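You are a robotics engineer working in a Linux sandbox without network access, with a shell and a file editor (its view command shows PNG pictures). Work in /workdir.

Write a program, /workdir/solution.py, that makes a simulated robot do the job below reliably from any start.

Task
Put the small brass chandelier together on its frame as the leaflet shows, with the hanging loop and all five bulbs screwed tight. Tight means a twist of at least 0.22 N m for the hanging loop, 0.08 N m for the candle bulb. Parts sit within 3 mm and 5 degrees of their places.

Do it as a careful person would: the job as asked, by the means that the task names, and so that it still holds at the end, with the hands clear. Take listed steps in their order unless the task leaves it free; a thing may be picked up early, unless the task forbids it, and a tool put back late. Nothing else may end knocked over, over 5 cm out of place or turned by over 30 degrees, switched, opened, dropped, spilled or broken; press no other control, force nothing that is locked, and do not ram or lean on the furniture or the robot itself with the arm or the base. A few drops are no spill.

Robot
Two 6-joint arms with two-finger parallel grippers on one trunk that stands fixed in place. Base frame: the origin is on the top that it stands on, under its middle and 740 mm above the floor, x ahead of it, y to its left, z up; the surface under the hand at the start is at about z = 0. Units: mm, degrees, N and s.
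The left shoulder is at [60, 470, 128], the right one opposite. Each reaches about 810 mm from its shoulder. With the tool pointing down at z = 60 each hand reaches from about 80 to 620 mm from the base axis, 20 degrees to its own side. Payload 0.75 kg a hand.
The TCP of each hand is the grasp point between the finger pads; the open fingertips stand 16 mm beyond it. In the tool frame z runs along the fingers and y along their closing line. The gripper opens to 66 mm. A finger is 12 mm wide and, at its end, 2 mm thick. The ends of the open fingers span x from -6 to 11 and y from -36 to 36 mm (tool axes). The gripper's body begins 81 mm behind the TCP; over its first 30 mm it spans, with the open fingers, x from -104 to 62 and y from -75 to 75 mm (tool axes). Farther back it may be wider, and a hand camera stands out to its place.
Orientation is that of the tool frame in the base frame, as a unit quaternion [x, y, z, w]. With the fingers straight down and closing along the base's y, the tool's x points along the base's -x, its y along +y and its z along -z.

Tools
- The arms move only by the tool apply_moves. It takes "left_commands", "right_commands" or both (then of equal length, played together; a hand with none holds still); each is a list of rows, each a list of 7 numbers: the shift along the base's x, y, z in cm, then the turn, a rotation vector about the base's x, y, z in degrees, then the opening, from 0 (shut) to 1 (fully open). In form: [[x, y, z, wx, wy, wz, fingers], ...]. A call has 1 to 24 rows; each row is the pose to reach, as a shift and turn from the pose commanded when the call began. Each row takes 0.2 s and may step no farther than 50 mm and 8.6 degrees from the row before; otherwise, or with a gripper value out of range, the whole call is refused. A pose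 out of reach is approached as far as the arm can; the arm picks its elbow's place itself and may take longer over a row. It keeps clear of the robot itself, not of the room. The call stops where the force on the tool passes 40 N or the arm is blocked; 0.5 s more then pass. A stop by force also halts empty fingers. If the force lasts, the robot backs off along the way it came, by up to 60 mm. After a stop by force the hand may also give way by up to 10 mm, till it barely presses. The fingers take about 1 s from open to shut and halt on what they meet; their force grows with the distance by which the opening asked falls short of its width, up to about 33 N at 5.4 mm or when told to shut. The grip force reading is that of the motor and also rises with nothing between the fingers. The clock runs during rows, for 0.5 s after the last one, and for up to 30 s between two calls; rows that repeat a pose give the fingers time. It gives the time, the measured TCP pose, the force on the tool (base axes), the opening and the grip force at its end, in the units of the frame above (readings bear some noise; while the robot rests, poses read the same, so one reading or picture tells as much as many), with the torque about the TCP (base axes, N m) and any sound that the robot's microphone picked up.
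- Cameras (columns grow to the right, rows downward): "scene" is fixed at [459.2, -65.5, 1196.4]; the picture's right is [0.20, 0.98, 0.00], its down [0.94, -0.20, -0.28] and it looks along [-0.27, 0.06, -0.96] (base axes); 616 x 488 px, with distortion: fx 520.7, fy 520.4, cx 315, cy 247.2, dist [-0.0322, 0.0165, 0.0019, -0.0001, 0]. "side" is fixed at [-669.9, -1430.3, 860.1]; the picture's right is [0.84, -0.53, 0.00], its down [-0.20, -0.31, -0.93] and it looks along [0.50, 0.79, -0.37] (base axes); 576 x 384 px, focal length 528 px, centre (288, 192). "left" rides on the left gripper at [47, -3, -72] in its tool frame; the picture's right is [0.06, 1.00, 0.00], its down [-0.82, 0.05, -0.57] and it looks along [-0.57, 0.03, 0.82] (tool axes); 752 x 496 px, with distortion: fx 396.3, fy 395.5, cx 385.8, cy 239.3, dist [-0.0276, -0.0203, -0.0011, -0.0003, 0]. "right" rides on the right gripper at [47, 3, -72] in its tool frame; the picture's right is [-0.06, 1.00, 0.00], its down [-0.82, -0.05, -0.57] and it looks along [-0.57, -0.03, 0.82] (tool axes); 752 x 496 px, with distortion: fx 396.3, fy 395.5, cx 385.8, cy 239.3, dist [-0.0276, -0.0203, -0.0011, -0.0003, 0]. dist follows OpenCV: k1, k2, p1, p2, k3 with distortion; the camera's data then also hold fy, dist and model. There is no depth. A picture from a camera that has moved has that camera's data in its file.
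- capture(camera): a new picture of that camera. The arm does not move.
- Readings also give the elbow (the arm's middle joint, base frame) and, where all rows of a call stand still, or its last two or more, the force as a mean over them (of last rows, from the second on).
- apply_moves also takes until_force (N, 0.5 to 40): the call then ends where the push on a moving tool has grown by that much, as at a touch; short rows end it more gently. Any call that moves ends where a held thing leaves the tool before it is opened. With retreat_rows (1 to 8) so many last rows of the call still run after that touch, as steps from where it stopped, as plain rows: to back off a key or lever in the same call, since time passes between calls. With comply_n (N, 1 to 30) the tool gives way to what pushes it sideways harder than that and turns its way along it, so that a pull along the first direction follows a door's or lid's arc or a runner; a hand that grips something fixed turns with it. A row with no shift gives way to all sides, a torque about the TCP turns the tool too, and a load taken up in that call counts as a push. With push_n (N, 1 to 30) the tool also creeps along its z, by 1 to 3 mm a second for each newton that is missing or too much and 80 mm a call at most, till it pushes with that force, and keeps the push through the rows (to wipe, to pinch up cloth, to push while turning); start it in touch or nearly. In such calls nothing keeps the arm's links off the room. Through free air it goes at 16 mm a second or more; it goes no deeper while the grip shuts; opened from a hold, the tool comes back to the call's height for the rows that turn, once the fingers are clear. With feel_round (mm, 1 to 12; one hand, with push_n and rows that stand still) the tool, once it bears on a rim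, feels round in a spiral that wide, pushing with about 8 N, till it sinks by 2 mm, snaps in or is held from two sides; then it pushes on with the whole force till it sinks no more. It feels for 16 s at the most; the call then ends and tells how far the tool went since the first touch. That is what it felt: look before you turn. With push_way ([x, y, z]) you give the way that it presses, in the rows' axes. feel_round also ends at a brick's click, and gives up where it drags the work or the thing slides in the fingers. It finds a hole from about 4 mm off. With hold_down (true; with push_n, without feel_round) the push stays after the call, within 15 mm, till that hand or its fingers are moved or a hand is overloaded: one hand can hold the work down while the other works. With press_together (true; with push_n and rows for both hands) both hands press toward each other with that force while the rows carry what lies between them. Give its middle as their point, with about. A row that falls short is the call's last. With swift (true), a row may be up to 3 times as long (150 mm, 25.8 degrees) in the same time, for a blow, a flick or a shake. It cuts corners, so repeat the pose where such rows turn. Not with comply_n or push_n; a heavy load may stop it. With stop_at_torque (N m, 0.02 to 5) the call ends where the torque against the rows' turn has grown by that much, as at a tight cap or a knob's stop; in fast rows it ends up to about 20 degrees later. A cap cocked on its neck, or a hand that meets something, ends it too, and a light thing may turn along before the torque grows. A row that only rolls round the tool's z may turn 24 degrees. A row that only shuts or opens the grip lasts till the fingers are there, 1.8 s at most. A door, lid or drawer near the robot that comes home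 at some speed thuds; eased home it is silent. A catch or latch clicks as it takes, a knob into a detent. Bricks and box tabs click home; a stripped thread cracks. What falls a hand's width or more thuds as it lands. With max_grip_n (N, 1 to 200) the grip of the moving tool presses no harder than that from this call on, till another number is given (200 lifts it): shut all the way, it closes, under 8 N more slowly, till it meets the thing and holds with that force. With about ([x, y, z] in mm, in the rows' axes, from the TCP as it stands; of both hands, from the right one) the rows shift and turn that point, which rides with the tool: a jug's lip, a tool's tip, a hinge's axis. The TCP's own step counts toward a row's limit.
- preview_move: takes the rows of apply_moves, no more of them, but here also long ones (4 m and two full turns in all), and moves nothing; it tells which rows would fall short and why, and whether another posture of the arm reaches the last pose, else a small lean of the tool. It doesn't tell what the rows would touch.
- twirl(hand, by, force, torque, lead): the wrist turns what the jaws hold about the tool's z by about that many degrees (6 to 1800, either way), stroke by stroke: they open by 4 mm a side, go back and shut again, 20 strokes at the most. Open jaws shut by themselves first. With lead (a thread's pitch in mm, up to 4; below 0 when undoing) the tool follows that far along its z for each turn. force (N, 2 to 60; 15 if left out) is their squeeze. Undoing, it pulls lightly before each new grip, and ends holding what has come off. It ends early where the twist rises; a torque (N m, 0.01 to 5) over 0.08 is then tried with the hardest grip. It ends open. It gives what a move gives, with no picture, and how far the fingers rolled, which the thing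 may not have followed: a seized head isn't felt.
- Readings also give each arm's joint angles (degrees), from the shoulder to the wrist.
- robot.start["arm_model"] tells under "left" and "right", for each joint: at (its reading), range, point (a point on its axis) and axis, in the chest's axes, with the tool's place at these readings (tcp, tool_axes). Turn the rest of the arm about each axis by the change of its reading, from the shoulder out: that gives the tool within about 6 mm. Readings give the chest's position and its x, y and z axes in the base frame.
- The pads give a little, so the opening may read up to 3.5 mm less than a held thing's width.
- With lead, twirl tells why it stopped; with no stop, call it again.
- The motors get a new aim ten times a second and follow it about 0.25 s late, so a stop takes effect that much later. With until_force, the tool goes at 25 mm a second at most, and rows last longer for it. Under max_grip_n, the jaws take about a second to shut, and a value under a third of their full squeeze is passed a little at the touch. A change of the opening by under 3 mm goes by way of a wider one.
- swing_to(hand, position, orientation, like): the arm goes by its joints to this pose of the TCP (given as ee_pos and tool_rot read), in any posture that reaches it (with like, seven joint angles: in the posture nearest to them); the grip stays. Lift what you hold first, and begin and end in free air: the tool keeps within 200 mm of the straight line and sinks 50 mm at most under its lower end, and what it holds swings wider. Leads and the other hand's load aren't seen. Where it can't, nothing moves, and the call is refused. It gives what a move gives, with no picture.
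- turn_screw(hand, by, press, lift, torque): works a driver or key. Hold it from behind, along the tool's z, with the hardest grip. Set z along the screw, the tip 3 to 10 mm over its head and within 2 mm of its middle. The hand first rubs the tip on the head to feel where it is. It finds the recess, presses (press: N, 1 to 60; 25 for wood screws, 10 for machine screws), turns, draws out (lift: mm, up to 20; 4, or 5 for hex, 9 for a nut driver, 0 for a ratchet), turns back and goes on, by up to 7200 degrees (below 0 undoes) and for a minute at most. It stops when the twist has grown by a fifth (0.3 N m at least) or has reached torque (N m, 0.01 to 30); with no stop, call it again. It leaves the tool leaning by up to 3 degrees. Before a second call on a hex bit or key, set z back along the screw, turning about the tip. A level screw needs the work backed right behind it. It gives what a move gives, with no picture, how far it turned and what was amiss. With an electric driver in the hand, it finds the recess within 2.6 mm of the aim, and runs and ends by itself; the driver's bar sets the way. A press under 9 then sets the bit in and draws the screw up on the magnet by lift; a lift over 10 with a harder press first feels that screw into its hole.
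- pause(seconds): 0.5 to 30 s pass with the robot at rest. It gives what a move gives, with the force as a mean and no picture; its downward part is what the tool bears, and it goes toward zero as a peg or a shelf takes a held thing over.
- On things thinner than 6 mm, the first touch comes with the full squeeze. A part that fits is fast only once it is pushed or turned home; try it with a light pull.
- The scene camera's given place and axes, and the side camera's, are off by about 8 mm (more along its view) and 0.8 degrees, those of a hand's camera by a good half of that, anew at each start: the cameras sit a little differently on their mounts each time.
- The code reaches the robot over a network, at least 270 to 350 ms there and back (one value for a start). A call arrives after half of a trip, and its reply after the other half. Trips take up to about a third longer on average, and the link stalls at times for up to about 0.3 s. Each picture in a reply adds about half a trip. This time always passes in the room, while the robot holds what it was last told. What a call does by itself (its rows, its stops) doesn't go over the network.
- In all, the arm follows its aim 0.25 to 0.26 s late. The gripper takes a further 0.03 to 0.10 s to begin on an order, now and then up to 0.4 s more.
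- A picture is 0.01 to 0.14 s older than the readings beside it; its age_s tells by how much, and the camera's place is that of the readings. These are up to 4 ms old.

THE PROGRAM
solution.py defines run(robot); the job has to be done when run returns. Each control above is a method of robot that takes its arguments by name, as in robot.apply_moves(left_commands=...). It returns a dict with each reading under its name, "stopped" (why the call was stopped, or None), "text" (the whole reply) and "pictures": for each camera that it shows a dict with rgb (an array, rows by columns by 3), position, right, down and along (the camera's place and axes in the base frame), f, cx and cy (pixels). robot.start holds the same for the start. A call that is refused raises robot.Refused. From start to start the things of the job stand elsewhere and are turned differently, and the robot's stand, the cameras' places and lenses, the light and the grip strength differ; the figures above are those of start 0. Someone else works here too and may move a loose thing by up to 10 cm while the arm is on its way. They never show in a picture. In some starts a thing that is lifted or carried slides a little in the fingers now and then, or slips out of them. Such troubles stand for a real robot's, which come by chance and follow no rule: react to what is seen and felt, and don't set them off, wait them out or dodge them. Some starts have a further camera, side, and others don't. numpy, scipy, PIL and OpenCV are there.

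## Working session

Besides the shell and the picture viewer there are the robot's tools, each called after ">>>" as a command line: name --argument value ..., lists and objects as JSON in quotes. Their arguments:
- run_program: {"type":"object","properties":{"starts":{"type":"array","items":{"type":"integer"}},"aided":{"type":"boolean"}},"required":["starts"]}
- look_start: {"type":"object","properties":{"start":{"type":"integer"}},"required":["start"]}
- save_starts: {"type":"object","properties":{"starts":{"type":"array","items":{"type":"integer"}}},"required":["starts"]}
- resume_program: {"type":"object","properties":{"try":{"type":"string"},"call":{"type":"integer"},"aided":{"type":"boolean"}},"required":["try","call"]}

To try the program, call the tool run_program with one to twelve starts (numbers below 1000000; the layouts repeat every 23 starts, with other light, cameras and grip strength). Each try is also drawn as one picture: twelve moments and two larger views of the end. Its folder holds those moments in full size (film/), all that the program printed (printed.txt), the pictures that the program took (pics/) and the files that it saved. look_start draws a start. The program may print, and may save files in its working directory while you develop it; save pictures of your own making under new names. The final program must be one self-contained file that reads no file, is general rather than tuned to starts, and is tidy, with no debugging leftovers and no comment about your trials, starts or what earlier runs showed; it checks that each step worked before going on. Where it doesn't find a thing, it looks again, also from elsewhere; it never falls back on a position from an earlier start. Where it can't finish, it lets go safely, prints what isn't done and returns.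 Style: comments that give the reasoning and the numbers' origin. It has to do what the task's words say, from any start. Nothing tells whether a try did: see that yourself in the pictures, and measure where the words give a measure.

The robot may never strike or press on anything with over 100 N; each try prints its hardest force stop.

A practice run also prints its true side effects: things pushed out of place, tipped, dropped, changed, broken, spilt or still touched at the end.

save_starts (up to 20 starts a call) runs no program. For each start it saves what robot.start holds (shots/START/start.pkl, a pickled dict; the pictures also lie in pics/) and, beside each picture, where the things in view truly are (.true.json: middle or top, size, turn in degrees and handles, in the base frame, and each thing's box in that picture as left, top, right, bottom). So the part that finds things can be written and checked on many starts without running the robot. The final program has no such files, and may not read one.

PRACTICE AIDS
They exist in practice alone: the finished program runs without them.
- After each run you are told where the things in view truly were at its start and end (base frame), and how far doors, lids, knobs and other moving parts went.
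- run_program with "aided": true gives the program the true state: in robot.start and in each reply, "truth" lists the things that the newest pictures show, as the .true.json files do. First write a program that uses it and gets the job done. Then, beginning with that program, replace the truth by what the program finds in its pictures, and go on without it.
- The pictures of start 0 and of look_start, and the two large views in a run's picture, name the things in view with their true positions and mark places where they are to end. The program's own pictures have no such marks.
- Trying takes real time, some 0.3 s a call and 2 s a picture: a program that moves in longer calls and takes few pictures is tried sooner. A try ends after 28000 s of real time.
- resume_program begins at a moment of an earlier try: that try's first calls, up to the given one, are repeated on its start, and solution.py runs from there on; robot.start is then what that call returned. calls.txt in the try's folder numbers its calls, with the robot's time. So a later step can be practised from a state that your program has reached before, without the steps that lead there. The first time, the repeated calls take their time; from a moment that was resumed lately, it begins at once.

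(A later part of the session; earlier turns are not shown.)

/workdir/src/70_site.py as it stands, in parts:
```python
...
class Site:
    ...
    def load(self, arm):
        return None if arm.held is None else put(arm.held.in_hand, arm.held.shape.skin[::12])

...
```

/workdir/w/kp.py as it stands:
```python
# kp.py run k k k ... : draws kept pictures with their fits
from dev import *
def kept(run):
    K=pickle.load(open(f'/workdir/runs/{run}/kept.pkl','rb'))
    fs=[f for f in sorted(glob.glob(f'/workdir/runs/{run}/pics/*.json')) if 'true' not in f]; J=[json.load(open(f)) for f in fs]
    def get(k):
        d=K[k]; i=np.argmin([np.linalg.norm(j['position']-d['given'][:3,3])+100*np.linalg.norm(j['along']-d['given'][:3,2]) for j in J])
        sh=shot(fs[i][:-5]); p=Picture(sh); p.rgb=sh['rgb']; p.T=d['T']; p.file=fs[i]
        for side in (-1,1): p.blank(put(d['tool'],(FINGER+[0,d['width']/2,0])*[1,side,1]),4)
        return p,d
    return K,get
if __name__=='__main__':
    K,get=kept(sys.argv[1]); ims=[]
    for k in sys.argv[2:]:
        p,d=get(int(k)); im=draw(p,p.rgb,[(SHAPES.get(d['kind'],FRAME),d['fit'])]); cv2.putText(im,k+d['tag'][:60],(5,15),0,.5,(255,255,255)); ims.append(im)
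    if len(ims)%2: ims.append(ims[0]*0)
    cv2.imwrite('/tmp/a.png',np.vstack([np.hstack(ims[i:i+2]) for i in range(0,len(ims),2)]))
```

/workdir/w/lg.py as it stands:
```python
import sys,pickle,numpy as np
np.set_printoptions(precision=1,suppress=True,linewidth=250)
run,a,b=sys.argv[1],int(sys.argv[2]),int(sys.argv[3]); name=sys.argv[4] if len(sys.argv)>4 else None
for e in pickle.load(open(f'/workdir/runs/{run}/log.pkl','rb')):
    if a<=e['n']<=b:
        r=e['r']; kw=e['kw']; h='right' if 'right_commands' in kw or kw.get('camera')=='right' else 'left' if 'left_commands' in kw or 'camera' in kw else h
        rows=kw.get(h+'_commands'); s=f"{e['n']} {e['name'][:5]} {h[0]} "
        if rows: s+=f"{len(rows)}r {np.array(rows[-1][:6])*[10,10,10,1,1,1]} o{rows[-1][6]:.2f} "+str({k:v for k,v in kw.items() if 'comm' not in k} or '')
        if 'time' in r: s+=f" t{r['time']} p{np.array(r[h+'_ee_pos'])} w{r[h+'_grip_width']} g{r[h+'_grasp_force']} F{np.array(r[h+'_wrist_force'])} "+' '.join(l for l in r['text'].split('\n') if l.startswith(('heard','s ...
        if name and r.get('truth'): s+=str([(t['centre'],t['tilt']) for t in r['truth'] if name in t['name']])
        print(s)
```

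```bash
cd /workdir; export OMP_NUM_THREADS=1; python3 w/lg.py 031_start13 86 96 crown | cut -c1-250; echo; grep -n -A12 "GRIP sleeve 4" runs/031_start5/printed.txt | head -14 | cut -c1-200; python3 w/lg.py 031_start5 303 319 | cut -c1-250; python3 - <<'E'
import pickle
for e in pickle.load(open('/workdir/runs/031_start5/log.pkl','rb')):
    if 308<=e['n']<=318 and e['r'].get('truth'): print(e['n'],[(t['centre'],t['tilt']) for t in e['r']['truth'] if 'sleeve' in t['name']])
E
grep -h "over\|down\|felt\|home" runs/031_start*/printed.txt | grep "tilt" | awk '{k=$2} k=="over"{printf "\n"} {i=index($0,"["); j=index($0,"]"); printf "%s%s ", k, substr($0,i,j-i+1)}' | tr -s ' ' | head -80; cd w; python3 kp.py 031_start13 7 8; cp /tmp/a.png /tmp/b.png; python3 kp.py 031_start5 40 41 42 43
```

```text
86 captu l [([357.0, 280.0, 12.0], 0)]
87 apply l 2r [-0.3 -0.9 -0.1  0.5 -0.5 -0.6] o1.00  t319.3 p[353.5 283.8  19.2] w65.9 g0.0 F[-0.5 -0.6  1.1] [([357.0, 280.0, 12.0], 0)]
88 apply l 2r [ 4.6 -1.5  4.5 -0.1 -0.8 -0.2] o1.00  t320.6 p[354.4 283.5  20.1] w65.9 g0.1 F[-0.6  0.1  0.2] [([357.0, 280.0, 12.0], 0)]
89 apply l 1r [0. 0. 0. 0. 0. 0.] o0.00 {'max_grip_n': 200} t322.5 p[355.5 283.4  21. ] w52.7 g32.2 F[-1.2  0.4 -0.8] [([359.0, 280.0, 12.0], 0)]
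90 pause l  t323.8 p[355.7 283.4  21.1] w52.7 g32.4 F[-0.9 -0.2  0.1] [([359.0, 280.0, 12.0], 0)]
91 apply l 5r [ 1.7  0.2 55.4  0.  -0.7  0.2] o0.00  t325.7 p[357.  283.2  70.8] w53.7 g0.3 F[ 0.7  0.5 -2.2] [([350.0, 283.0, 24.0], 51)]
92 captu l [([279.0, 305.0, 13.0], 176)]
93 apply l 2r [-1.7  0.4  5.1  0.   0.   0. ] o0.00  t327.9 p[357.1 282.9  72.9] w0.0 g18.7 F[0.4 0.6 0.5] stopped in row 1 (left hand): the held thing left the tool; the commanded pose is now the [([278.0, 305.0, 12.0], 180)]
94 pause l  t329.8 p[357.1 282.9  72.8] w0.0 g19.1 F[-0.6  0.2  1.3] [([278.0, 305.0, 12.0], 180)]
95 apply l 12r [-131.4  119.2  268.6    6.2    4.8   78. ] o0.00  t333.0 p[229.9 401.6 338.2] w0.0 g18.3 F[ 0.8 -0.5 -1.2] [([278.0, 305.0, 12.0], 180)]
96 apply l 1r [0. 0. 0. 0. 0. 0.] o1.00 {'max_grip_n': 200} t334.9 p[229.3 401.5 339.5] w66.3 g0.1 F[ 0.4  1.  -1.1] [([278.0, 305.0, 12.0], 180)]

136:298 GRIP sleeve 4 left [152.9 363.3  -0.1] up 1.0 pitch -15.0 depth 6.0 score 35.68 
137-301  spot [ 0.2 -0.  -1.8 -0.4 -0.3 -0. ] 123 0.94 [k38] est-truth [-3.   0.4 -2.2] tilt 0
138-303  spot [ 0.   0.   0.2  0.2  0.1 -0. ] 222 0.79 [k39] est-truth [-2.9  0.3 -2. ] tilt 0
139-307  shut 23.2 [ 0.4 -0.3 -0.5 -0.2 -0.1  0.1] 
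140-309  held [ -7.    1.8   3.   -0.5 -12.9] 160 0.85 est tilt 13.71 [k40] est-truth [ 1.5 -5.7 -4.8] tilt 1
141-311  held [-0.3  0.1  0.4 -0.7 -0.3] 156 0.88 est tilt 0.65 [k41] est-truth [-10.1   3.5  -7.1] tilt 13
142-311  local [-0.   0.1 -0.2  0.1  0.  -0.1] 398 0.9 [k42]
143-313    over [-0.3  0.6  8.8] tilt [ 0.  -0.1] F [-0.4  0.8  0.5] w 23.2 
144-314    down [-2.8  2.8 -5. ] tilt [ 1.  -0.4] F [-0.4 -0.1  7.9] w 23.1 
145-315    home [ -7.1   7.2 -55.6] tilt [ 0.9 -2. ] F [  5.3 -11.1   4.9] w 19.8 
146-  TEXT 317 heard: thud
147-319  spot [-1.7  1.6  0.1 -0.1 -0.1 -0. ] 61 0.33 [k43] est-truth [-90.2  72.6 109.8] tilt 90
148-330  inspect [ 0.1  0.3 -1.1  0.8  0.1  0. ] 4 392 0.17 
--
303 captu l 
304 apply l 2r [ 2.8 -1.7  0.4 -0.2  0.3 -0.2] o0.70  t857.8 p[160.7 364.   42.2] w46.6 g0.1 F[-1.7  0.5  0.2] 
305 apply l 2r [ 1.2 -2.2  3.2 -0.5 -0.5 -0.1] o0.70  t859.0 p[160.8 363.1  42.7] w46.6 g0.0 F[ 0.9 -0.2 -1.8] 
306 apply l 1r [0. 0. 0. 0. 0. 0.] o0.00 {'max_grip_n': 20} t860.8 p[161.1 362.8  42.9] w23.2 g19.0 F[-0.5  0.   0.2] 
307 pause l  t862.1 p[161.3 362.6  43. ] w23.2 g18.5 F[-0.1  0.5  0.6] 
308 apply l 5r [ 0.6  0.2 52.4 -0.3 -0.6  0.4] o0.00  t863.9 p[162.3 362.9  93.8] w23.2 g18.7 F[-0.4  0.  -2.9] 
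309 captu l 
310 apply l 24r [  -9.7 -356.1  135.    20.9  -15.8 -162.5] o0.00  t871.1 p[154.3   6.1 226.9] w23.2 g18.6 F[-0.8  3.9 -1.9] 
311 captu l 
312 apply l 3r [ -1.8   0.8 -18.6   0.7  -0.5  -0.1] o0.00  t875.7 p[154.6   5.6 213.5] w23.2 g18.6 F[-0.5 -1.4  0.7] 
313 apply l 2r [-1.1  1.1 -1.6  0.6 -0.4 -0.1] o0.00  t876.9 p[153.6   5.6 211.9] w23.2 g18.5 F[-0.4  0.8  0.5] 
314 apply l 5r [ -0.2  -0.2 -17.2  -0.    0.   -0.3] o0.00  t878.8 p[155.    3.5 198.2] w23.1 g18.7 F[-0.4 -0.1  7.9] 
315 apply l 7r [  0.3  -0.3 -55.4   0.1   0.2  -0.3] o0.00  t881.5 p[158.4   0.2 147.3] w19.8 g19.5 F[  5.3 -11.1   4.9] 
316 apply l 3r [ 5.4 -6.7 13.9 -2.8 -0.8  0.6] o0.00  t882.9 p[158.3  -0.  147.5] w19.8 g19.7 F[0.1 1.5 0.5] 
317 apply l 1r [0. 0. 0. 0. 0. 0.] o0.70 {'max_grip_n': 200} t884.3 p[158.1  -0.2 147.7] w45.9 g0.0 F[ 0.  -0.2 -0.7] heard: thud
318 apply l 7r [-22.5  17.3  69.7  -1.   -0.2   0.4] o0.70  t886.5 p[138.2  16.1 207.5] w45.9 g0.0 F[ 1.5  0.7 -1.9] 
319 captu l 
308 [([420.0, 97.0, 123.0], 0), ([254.0, -131.0, 123.0], 0), ([295.0, 133.0, 29.0], 0), ([158.0, 363.0, 79.0], 1), ([419.0, -77.0, 123.0], 0)]
309 [([420.0, 97.0, 123.0], 0), ([254.0, -131.0, 123.0], 0), ([295.0, 133.0, 29.0], 0), ([158.0, 363.0, 80.0], 1), ([419.0, -77.0, 123.0], 0)]
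310 [([420.0, 97.0, 123.0], 0), ([254.0, -131.0, 123.0], 0), ([295.0, 133.0, 29.0], 0), ([159.0, 9.0, 210.0], 13), ([419.0, -77.0, 123.0], 0)]
311 [([420.0, 97.0, 123.0], 0), ([254.0, -131.0, 123.0], 0), ([295.0, 133.0, 29.0], 0), ([159.0, 9.0, 211.0], 13), ([419.0, -77.0, 123.0], 0)]
312 [([420.0, 97.0, 123.0], 0), ([254.0, -131.0, 123.0], 0), ([295.0, 133.0, 29.0], 0), ([160.0, 9.0, 197.0], 13), ([419.0, -77.0, 123.0], 0)]
313 [([420.0, 97.0, 123.0], 0), ([254.0, -131.0, 123.0], 0), ([295.0, 133.0, 29.0], 0), ([158.0, 9.0, 195.0], 13), ([419.0, -77.0, 123.0], 0)]
314 [([420.0, 97.0, 123.0], 0), ([254.0, -131.0, 123.0], 0), ([295.0, 133.0, 29.0], 0), ([160.0, 7.0, 182.0], 9), ([419.0, -77.0, 123.0], 0)]
315 [([420.0, 97.0, 123.0], 0), ([254.0, -131.0, 123.0], 0), ([295.0, 133.0, 29.0], 0), ([179.0, -8.0, 158.0], 70), ([419.0, -77.0, 123.0], 0)]
316 [([420.0, 97.0, 123.0], 0), ([254.0, -131.0, 123.0], 0), ([295.0, 133.0, 29.0], 0), ([179.0, -8.0, 158.0], 69), ([419.0, -77.0, 123.0], 0)]
317 [([420.0, 97.0, 123.0], 0), ([254.0, -131.0, 123.0], 0), ([295.0, 133.0, 29.0], 0), ([236.0, -61.0, 12.0], 90), ([419.0, -77.0, 123.0], 0)]
318 [([420.0, 97.0, 123.0], 0), ([254.0, -131.0, 123.0], 0), ([295.0, 133.0, 29.0], 0), ([236.0, -61.0, 12.0], 90), ([419.0, -77.0, 123.0], 0)]

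over[ 0.3 -0.1 7.7] down[ 1.8 -1.2 1.2] felt[ 2.1 -4.7 -3.8] home[ -1.2 -1.2 -124.4] 
over[-0.4 -0.4 7.7] down[-0.5 -0.6 -8.6] home[ -0.7 -0.8 -33.3] 
over[-0.2 -0.1 5.1] down[ 0.6 -1.5 0.7] felt[ 1. -1.9 -1.3] 
over[-0.1 0.2 3.4] down[ 0. 0.1 -0.5] felt[ 1. -2.2 -25. ] home[ 0.8 -2.1 -58.5] 
over[ 0.1 -0.7 3.9] down[ 1.1 -0. -8.9] home[ 2.2 1.4 -58.2] 
over[-0.8 -0.2 2.7] down[-0.5 -0.5 -6.6] home[ 0.6 -0.9 -55.8] 
over[0. 0.3 4.5] down[ 2.3 1.6 -5.9] home[ 2.3 2.7 -58.1] 
over[0.2 0.1 6.4] down[-1.1 0.3 -8.7] home[ -2.6 1. -58.7] 
over[ 0.2 -0.4 5.1] down[ 0.7 1.3 -6.2] 
over[-0.7 -0.4 15.1] down[ 1. 0.4 -6.4] 
over[ 0.6 0.9 -2.3] down[-0.3 -0.1 -6.4] 
over[0.5 0.4 5.6] down[ 0.1 -0.5 -5.8] 
over[0. 0. 6.8] down[-0.3 -0.6 -6.2] 
over[ 0.4 -0.3 7.2] down[-0.6 1. -5.8] home[ -1.3 0. -113.8] 
over[-0.4 -0.3 6.8] down[-0.4 -0.8 -7.1] home[ -1. -2. -115.5] 
over[0.6 0.6 5.4] down[ 0.3 -0.2 1.9] felt[ -1.5 -2.3 -32.5] home[ -1.5 -1.8 -32.8] 
over[0.2 0. 5.9] down[-0.8 -0.8 1. ] felt[-0.4 -1.3 0.3] 
over[ 0.1 -0.4 9.2] down[ 1. 2.7 -0.9] felt[ 0.2 -0.9 -15.7] home[ -0.8 1.6 -59. ] 
over[-0. 0.1 2.4] down[-0.2 0.2 -0.4] felt[ 3.4 2.2 -58. ] home[ 2.3 1.5 -58.3] 
over[-0.5 0.3 5.7] down[ 0.3 -0.2 -7.1] home[ 1.5 -0.7 -58.3] 
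over[-0.7 0. 7.6] down[-0.4 1.8 -8.2] home[ -1. 3.5 -58.5] 
over[-0.6 0.1 7.8] down[-0.5 -0.3 -2. ] felt[ -1.7 1.5 -58.8] home[ -0.7 2.4 -60.5] 
over[-0.5 -0.5 8.1] down[-0.5 -1.1 -5.6] 
over[-0.1 -0.3 8.9] down[-1.4 0.8 -5.2] 
over[-0.7 0.3 9.3] down[-0.3 0.2 -6. ] 
over[ 0.6 -0.2 3.4] down[-0. -0.8 -6.1] 
over[-0.2 -0.8 9. ] down[-0.1 -0.1 -5.8] 
over[-0.6 -0.5 4. ] down[ 0.4 -0.7 -7.1] home[ 0.2 -0.3 -117.2] 
over[ 0.6 -0.3 5.5] down[ 0.1 -1.1 -0.6] felt[ -0.6 1.4 -14.1] home[ 0.2 1.3 -35.8] 
over[0.1 0.3 6. ] down[ 0.2 -0.5 -1.1] felt[ 1.8 -0.3 -3.2] 
over[ 0.3 -0.6 6.2] down[ 0.9 -0.5 -6.8] home[ 1. 1.1 -58.8] 
over[ 0.5 -0.3 4. ] down[ 0. -0.3 -14.2] home[ -0.2 0.1 -60. ] 
over[ 0.8 -0.5 0. ] down[ 0.1 -1.4 -1.4] felt[ 0.8 0.2 -34. ] home[ 1.1 0.5 -60.2] 
over[ 0.3 -0.6 5.1] down[ 0. -0.5 -5.4] home[ 0.1 0.2 -59.9] 
over[0.1 0.3 6.3] down[ -0.2 -0.3 -10.9] home[ -0.9 -1.7 -59.9] 
over[-0.2 1. -0.5] down[ 0.4 -0.4 -6.8] 
over[ 1. -1.5 -4.3] down[-0.4 -0.8 -6.1] 
over[-0.2 0.2 3.1] down[ 0.8 -0.6 -6. ] 
over[ 0.4 -0.2 7. ] down[-0. 0.4 -5.8] 
over[0.4 0.6 6.3] down[ 0.3 0.2 -5.9] 
over[-0.3 -0.3 3.3] down[-0.3 0.5 -7.4] home[ -0.5 -0.5 -111.9] 
over[-0.4 -0.3 6. ] down[-0.8 1. -6.3] home[ -1.2 0.9 -34.2] 
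over[0.4 0.1 5.1] down[ 1.5 -2.6 0.4] felt[ 6.1 -9.2 -6.3] 
over[0.5 0.2 5. ] down[-0.4 -0.3 -0.5] felt[ 0.2 -0.2 -1.1] 
over[-0.4 -0.4 6.9] down[ 1.5 -0.2 -0.4] felt[ -1.3 -1.2 -35.7] home[ -1.5 -0.6 -58.8] 
over[ 0.1 -0.5 6.6] down[ 0.1 -1.3 -9.6] home[ 2.1 -0.3 -49.4] 
over[-0.3 -0.7 8.4] down[ 0.3 -0.9 -7.1] home[ 0.2 -1.4 -59.1] 
over[-0.3 0.4 7.2] down[-1.2 2.7 -1.1] felt[ 1.6 0.1 -56.3] home[ 1.5 0. -59.2] 
over[-0.2 0.1 6.3] down[-2. 0.4 -2.5] felt[ 0.7 0.3 -60.5] home[ 1.7 0.2 -60.7] 
over[ 1.6 -1. -0.3] down[ 0.5 -0.2 -3.6] 
over[-0.1 -0. 9.8] down[ 0.6 -0.2 -7.1] 
over[-0.5 0.1 4.1] down[ 0.3 -0.5 -5.7] 
over[ 0.4 -0.1 5.4] down[-0.2 0.5 -6.2] 
over[0. 0.1 5. ] down[ 0.3 0. -6.3] 
over[ 0.2 -0.7 4.5] down[ 0.5 0.3 -7.3] home[ 1.1 0.1 -113.7] 
over[0.4 0.1 6.3] down[ 1.2 -1.3 -4.2] home[ 2.1 -2.7 -34.1] 
over[ 0.1 -0.7 6.5] down[ 1.3 -0.7 -0.7] felt[ 1.9 -1.6 -1.2] 
over[-0.6 -0.4 9.9] down[ 0.2 -0.7 -0.8] felt[ 4.5 -2.2 -58.6] home[ 3.1 -1.7 -58.8] 
over[-0.5 0.1 9. ] down[-1.2 0.8 -1.2] felt[ 1.6 3.5 -58.3] home[ 1. 3.1 -58.7] 
over[-0.4 -0.4 3.7] down[-0.2 -0.6 -0.7] felt[ -0.4 -4.1 -58.4] home[ -0.5 -3.5 -58.5] 
over[-0.3 0.6 8.8] down[-2.8 2.8 -5. ] home[ -7.1 7.2 -55.6] 
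over[-0.7 -0.2 7.1] down[ 1.3 1.3 -1.3] felt[ -1.8 2.3 -41.9] home[ -2. 1.5 -59.6] 
```

View /tmp/a.png

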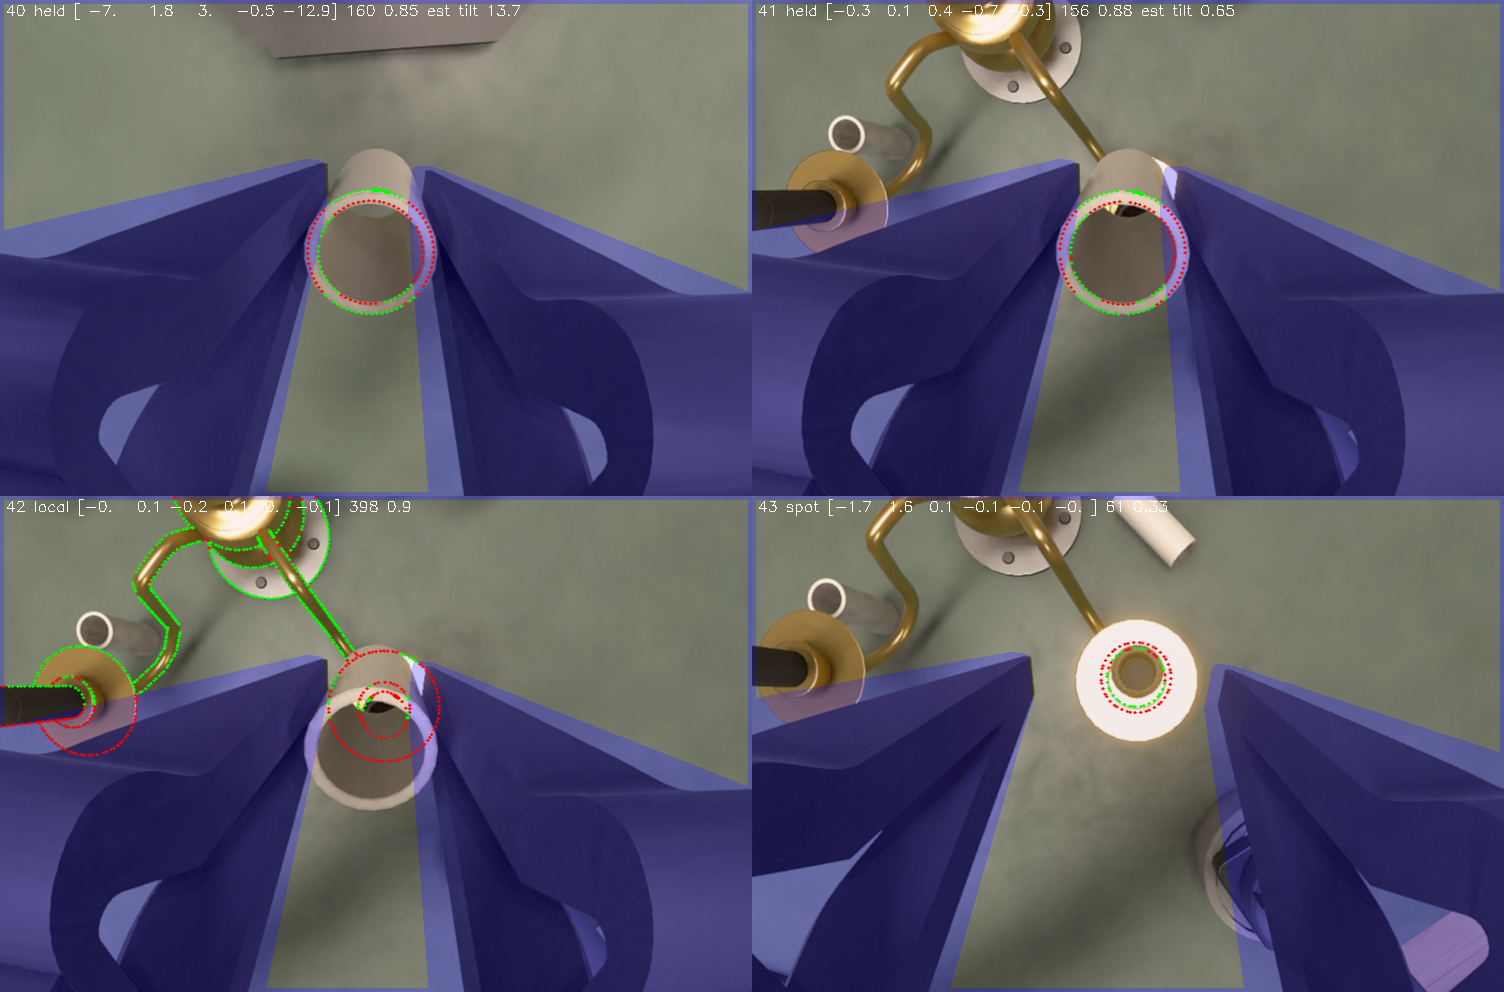

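View /tmp/b.png

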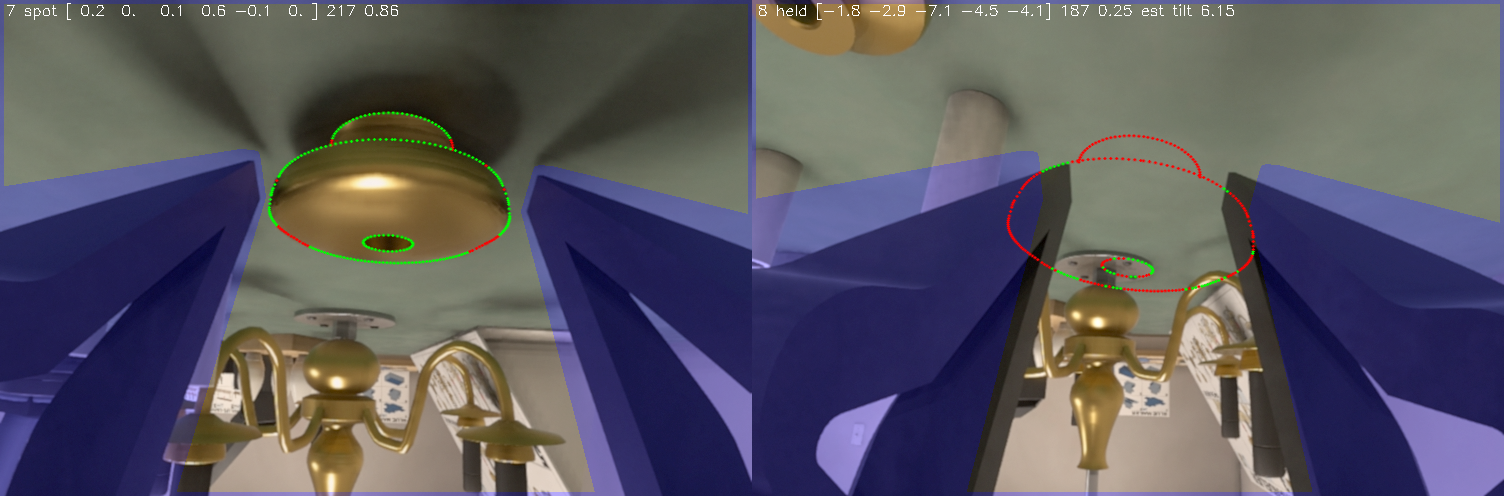

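```bash
cd /workdir; ls src w runs | head -120; wc -l src/*
```

```text
runs:
003_start0
004_start19
005_start0
006_start16
007_start14
007_start9
009_start14
010_start14
011_start14
012_start14
013_start14
014_start14
015_start14
016_start14
017_start14
018_start14
019_start14
020_start14
021_start14
022_start14
023_start14
024_start1
024_start19
024_start7
024_start9
025_start0
025_start19
026_start19
027_start0
028_start15
028_start7
029_start1
029_start15
029_start2
029_start7
030_start12
030_start13
030_start15
030_start2
030_start7
030_start9
031_start12
031_start13
031_start15
031_start3
031_start4
031_start5

src:
10_math.py
20_kin.py
30_shapes.py
40_vision.py
50_arm.py
60_plan.py
70_site.py
75_search.py
80_hands.py
85_leaflet.py
90_job.py

w:
P1.pkl
P2.pkl
P_007_start14.pkl
P_007_start9.pkl
a.png
aim.py
b.png
ba0.py
ba1.py
ba2.py
ba3.py
ba4.py
c.png
calib14.pkl
dev.py
ds.py
ed.py
err1.py
err2.py
explib.py
fake.py
fk0.py
frames.pkl
frames.py
gr.py
kept.py
kp.py
lg.py
mk.py
mont.py
o1.txt
o2.txt
p_bulb.png
p_column.png
p_crown.png
p_loop.png
p_sleeve.png
p_socket.png
p_stem.png
prof.py
prof2.py
rec.py
rect.py
rect2.py
rp.py
s.pkl
sag.py
sag2.py
sag3.py
servo.py
show.py
sv.py
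t.py
t2.py
vis.py
x1.py
x10.py
   78 src/10_math.py
   61 src/20_kin.py
  169 src/30_shapes.py
  187 src/40_vision.py
  166 src/50_arm.py
  129 src/60_plan.py
  192 src/70_site.py
  194 src/75_search.py
  440 src/80_hands.py
   76 src/85_leaflet.py
  131 src/90_job.py
 1823 total
```

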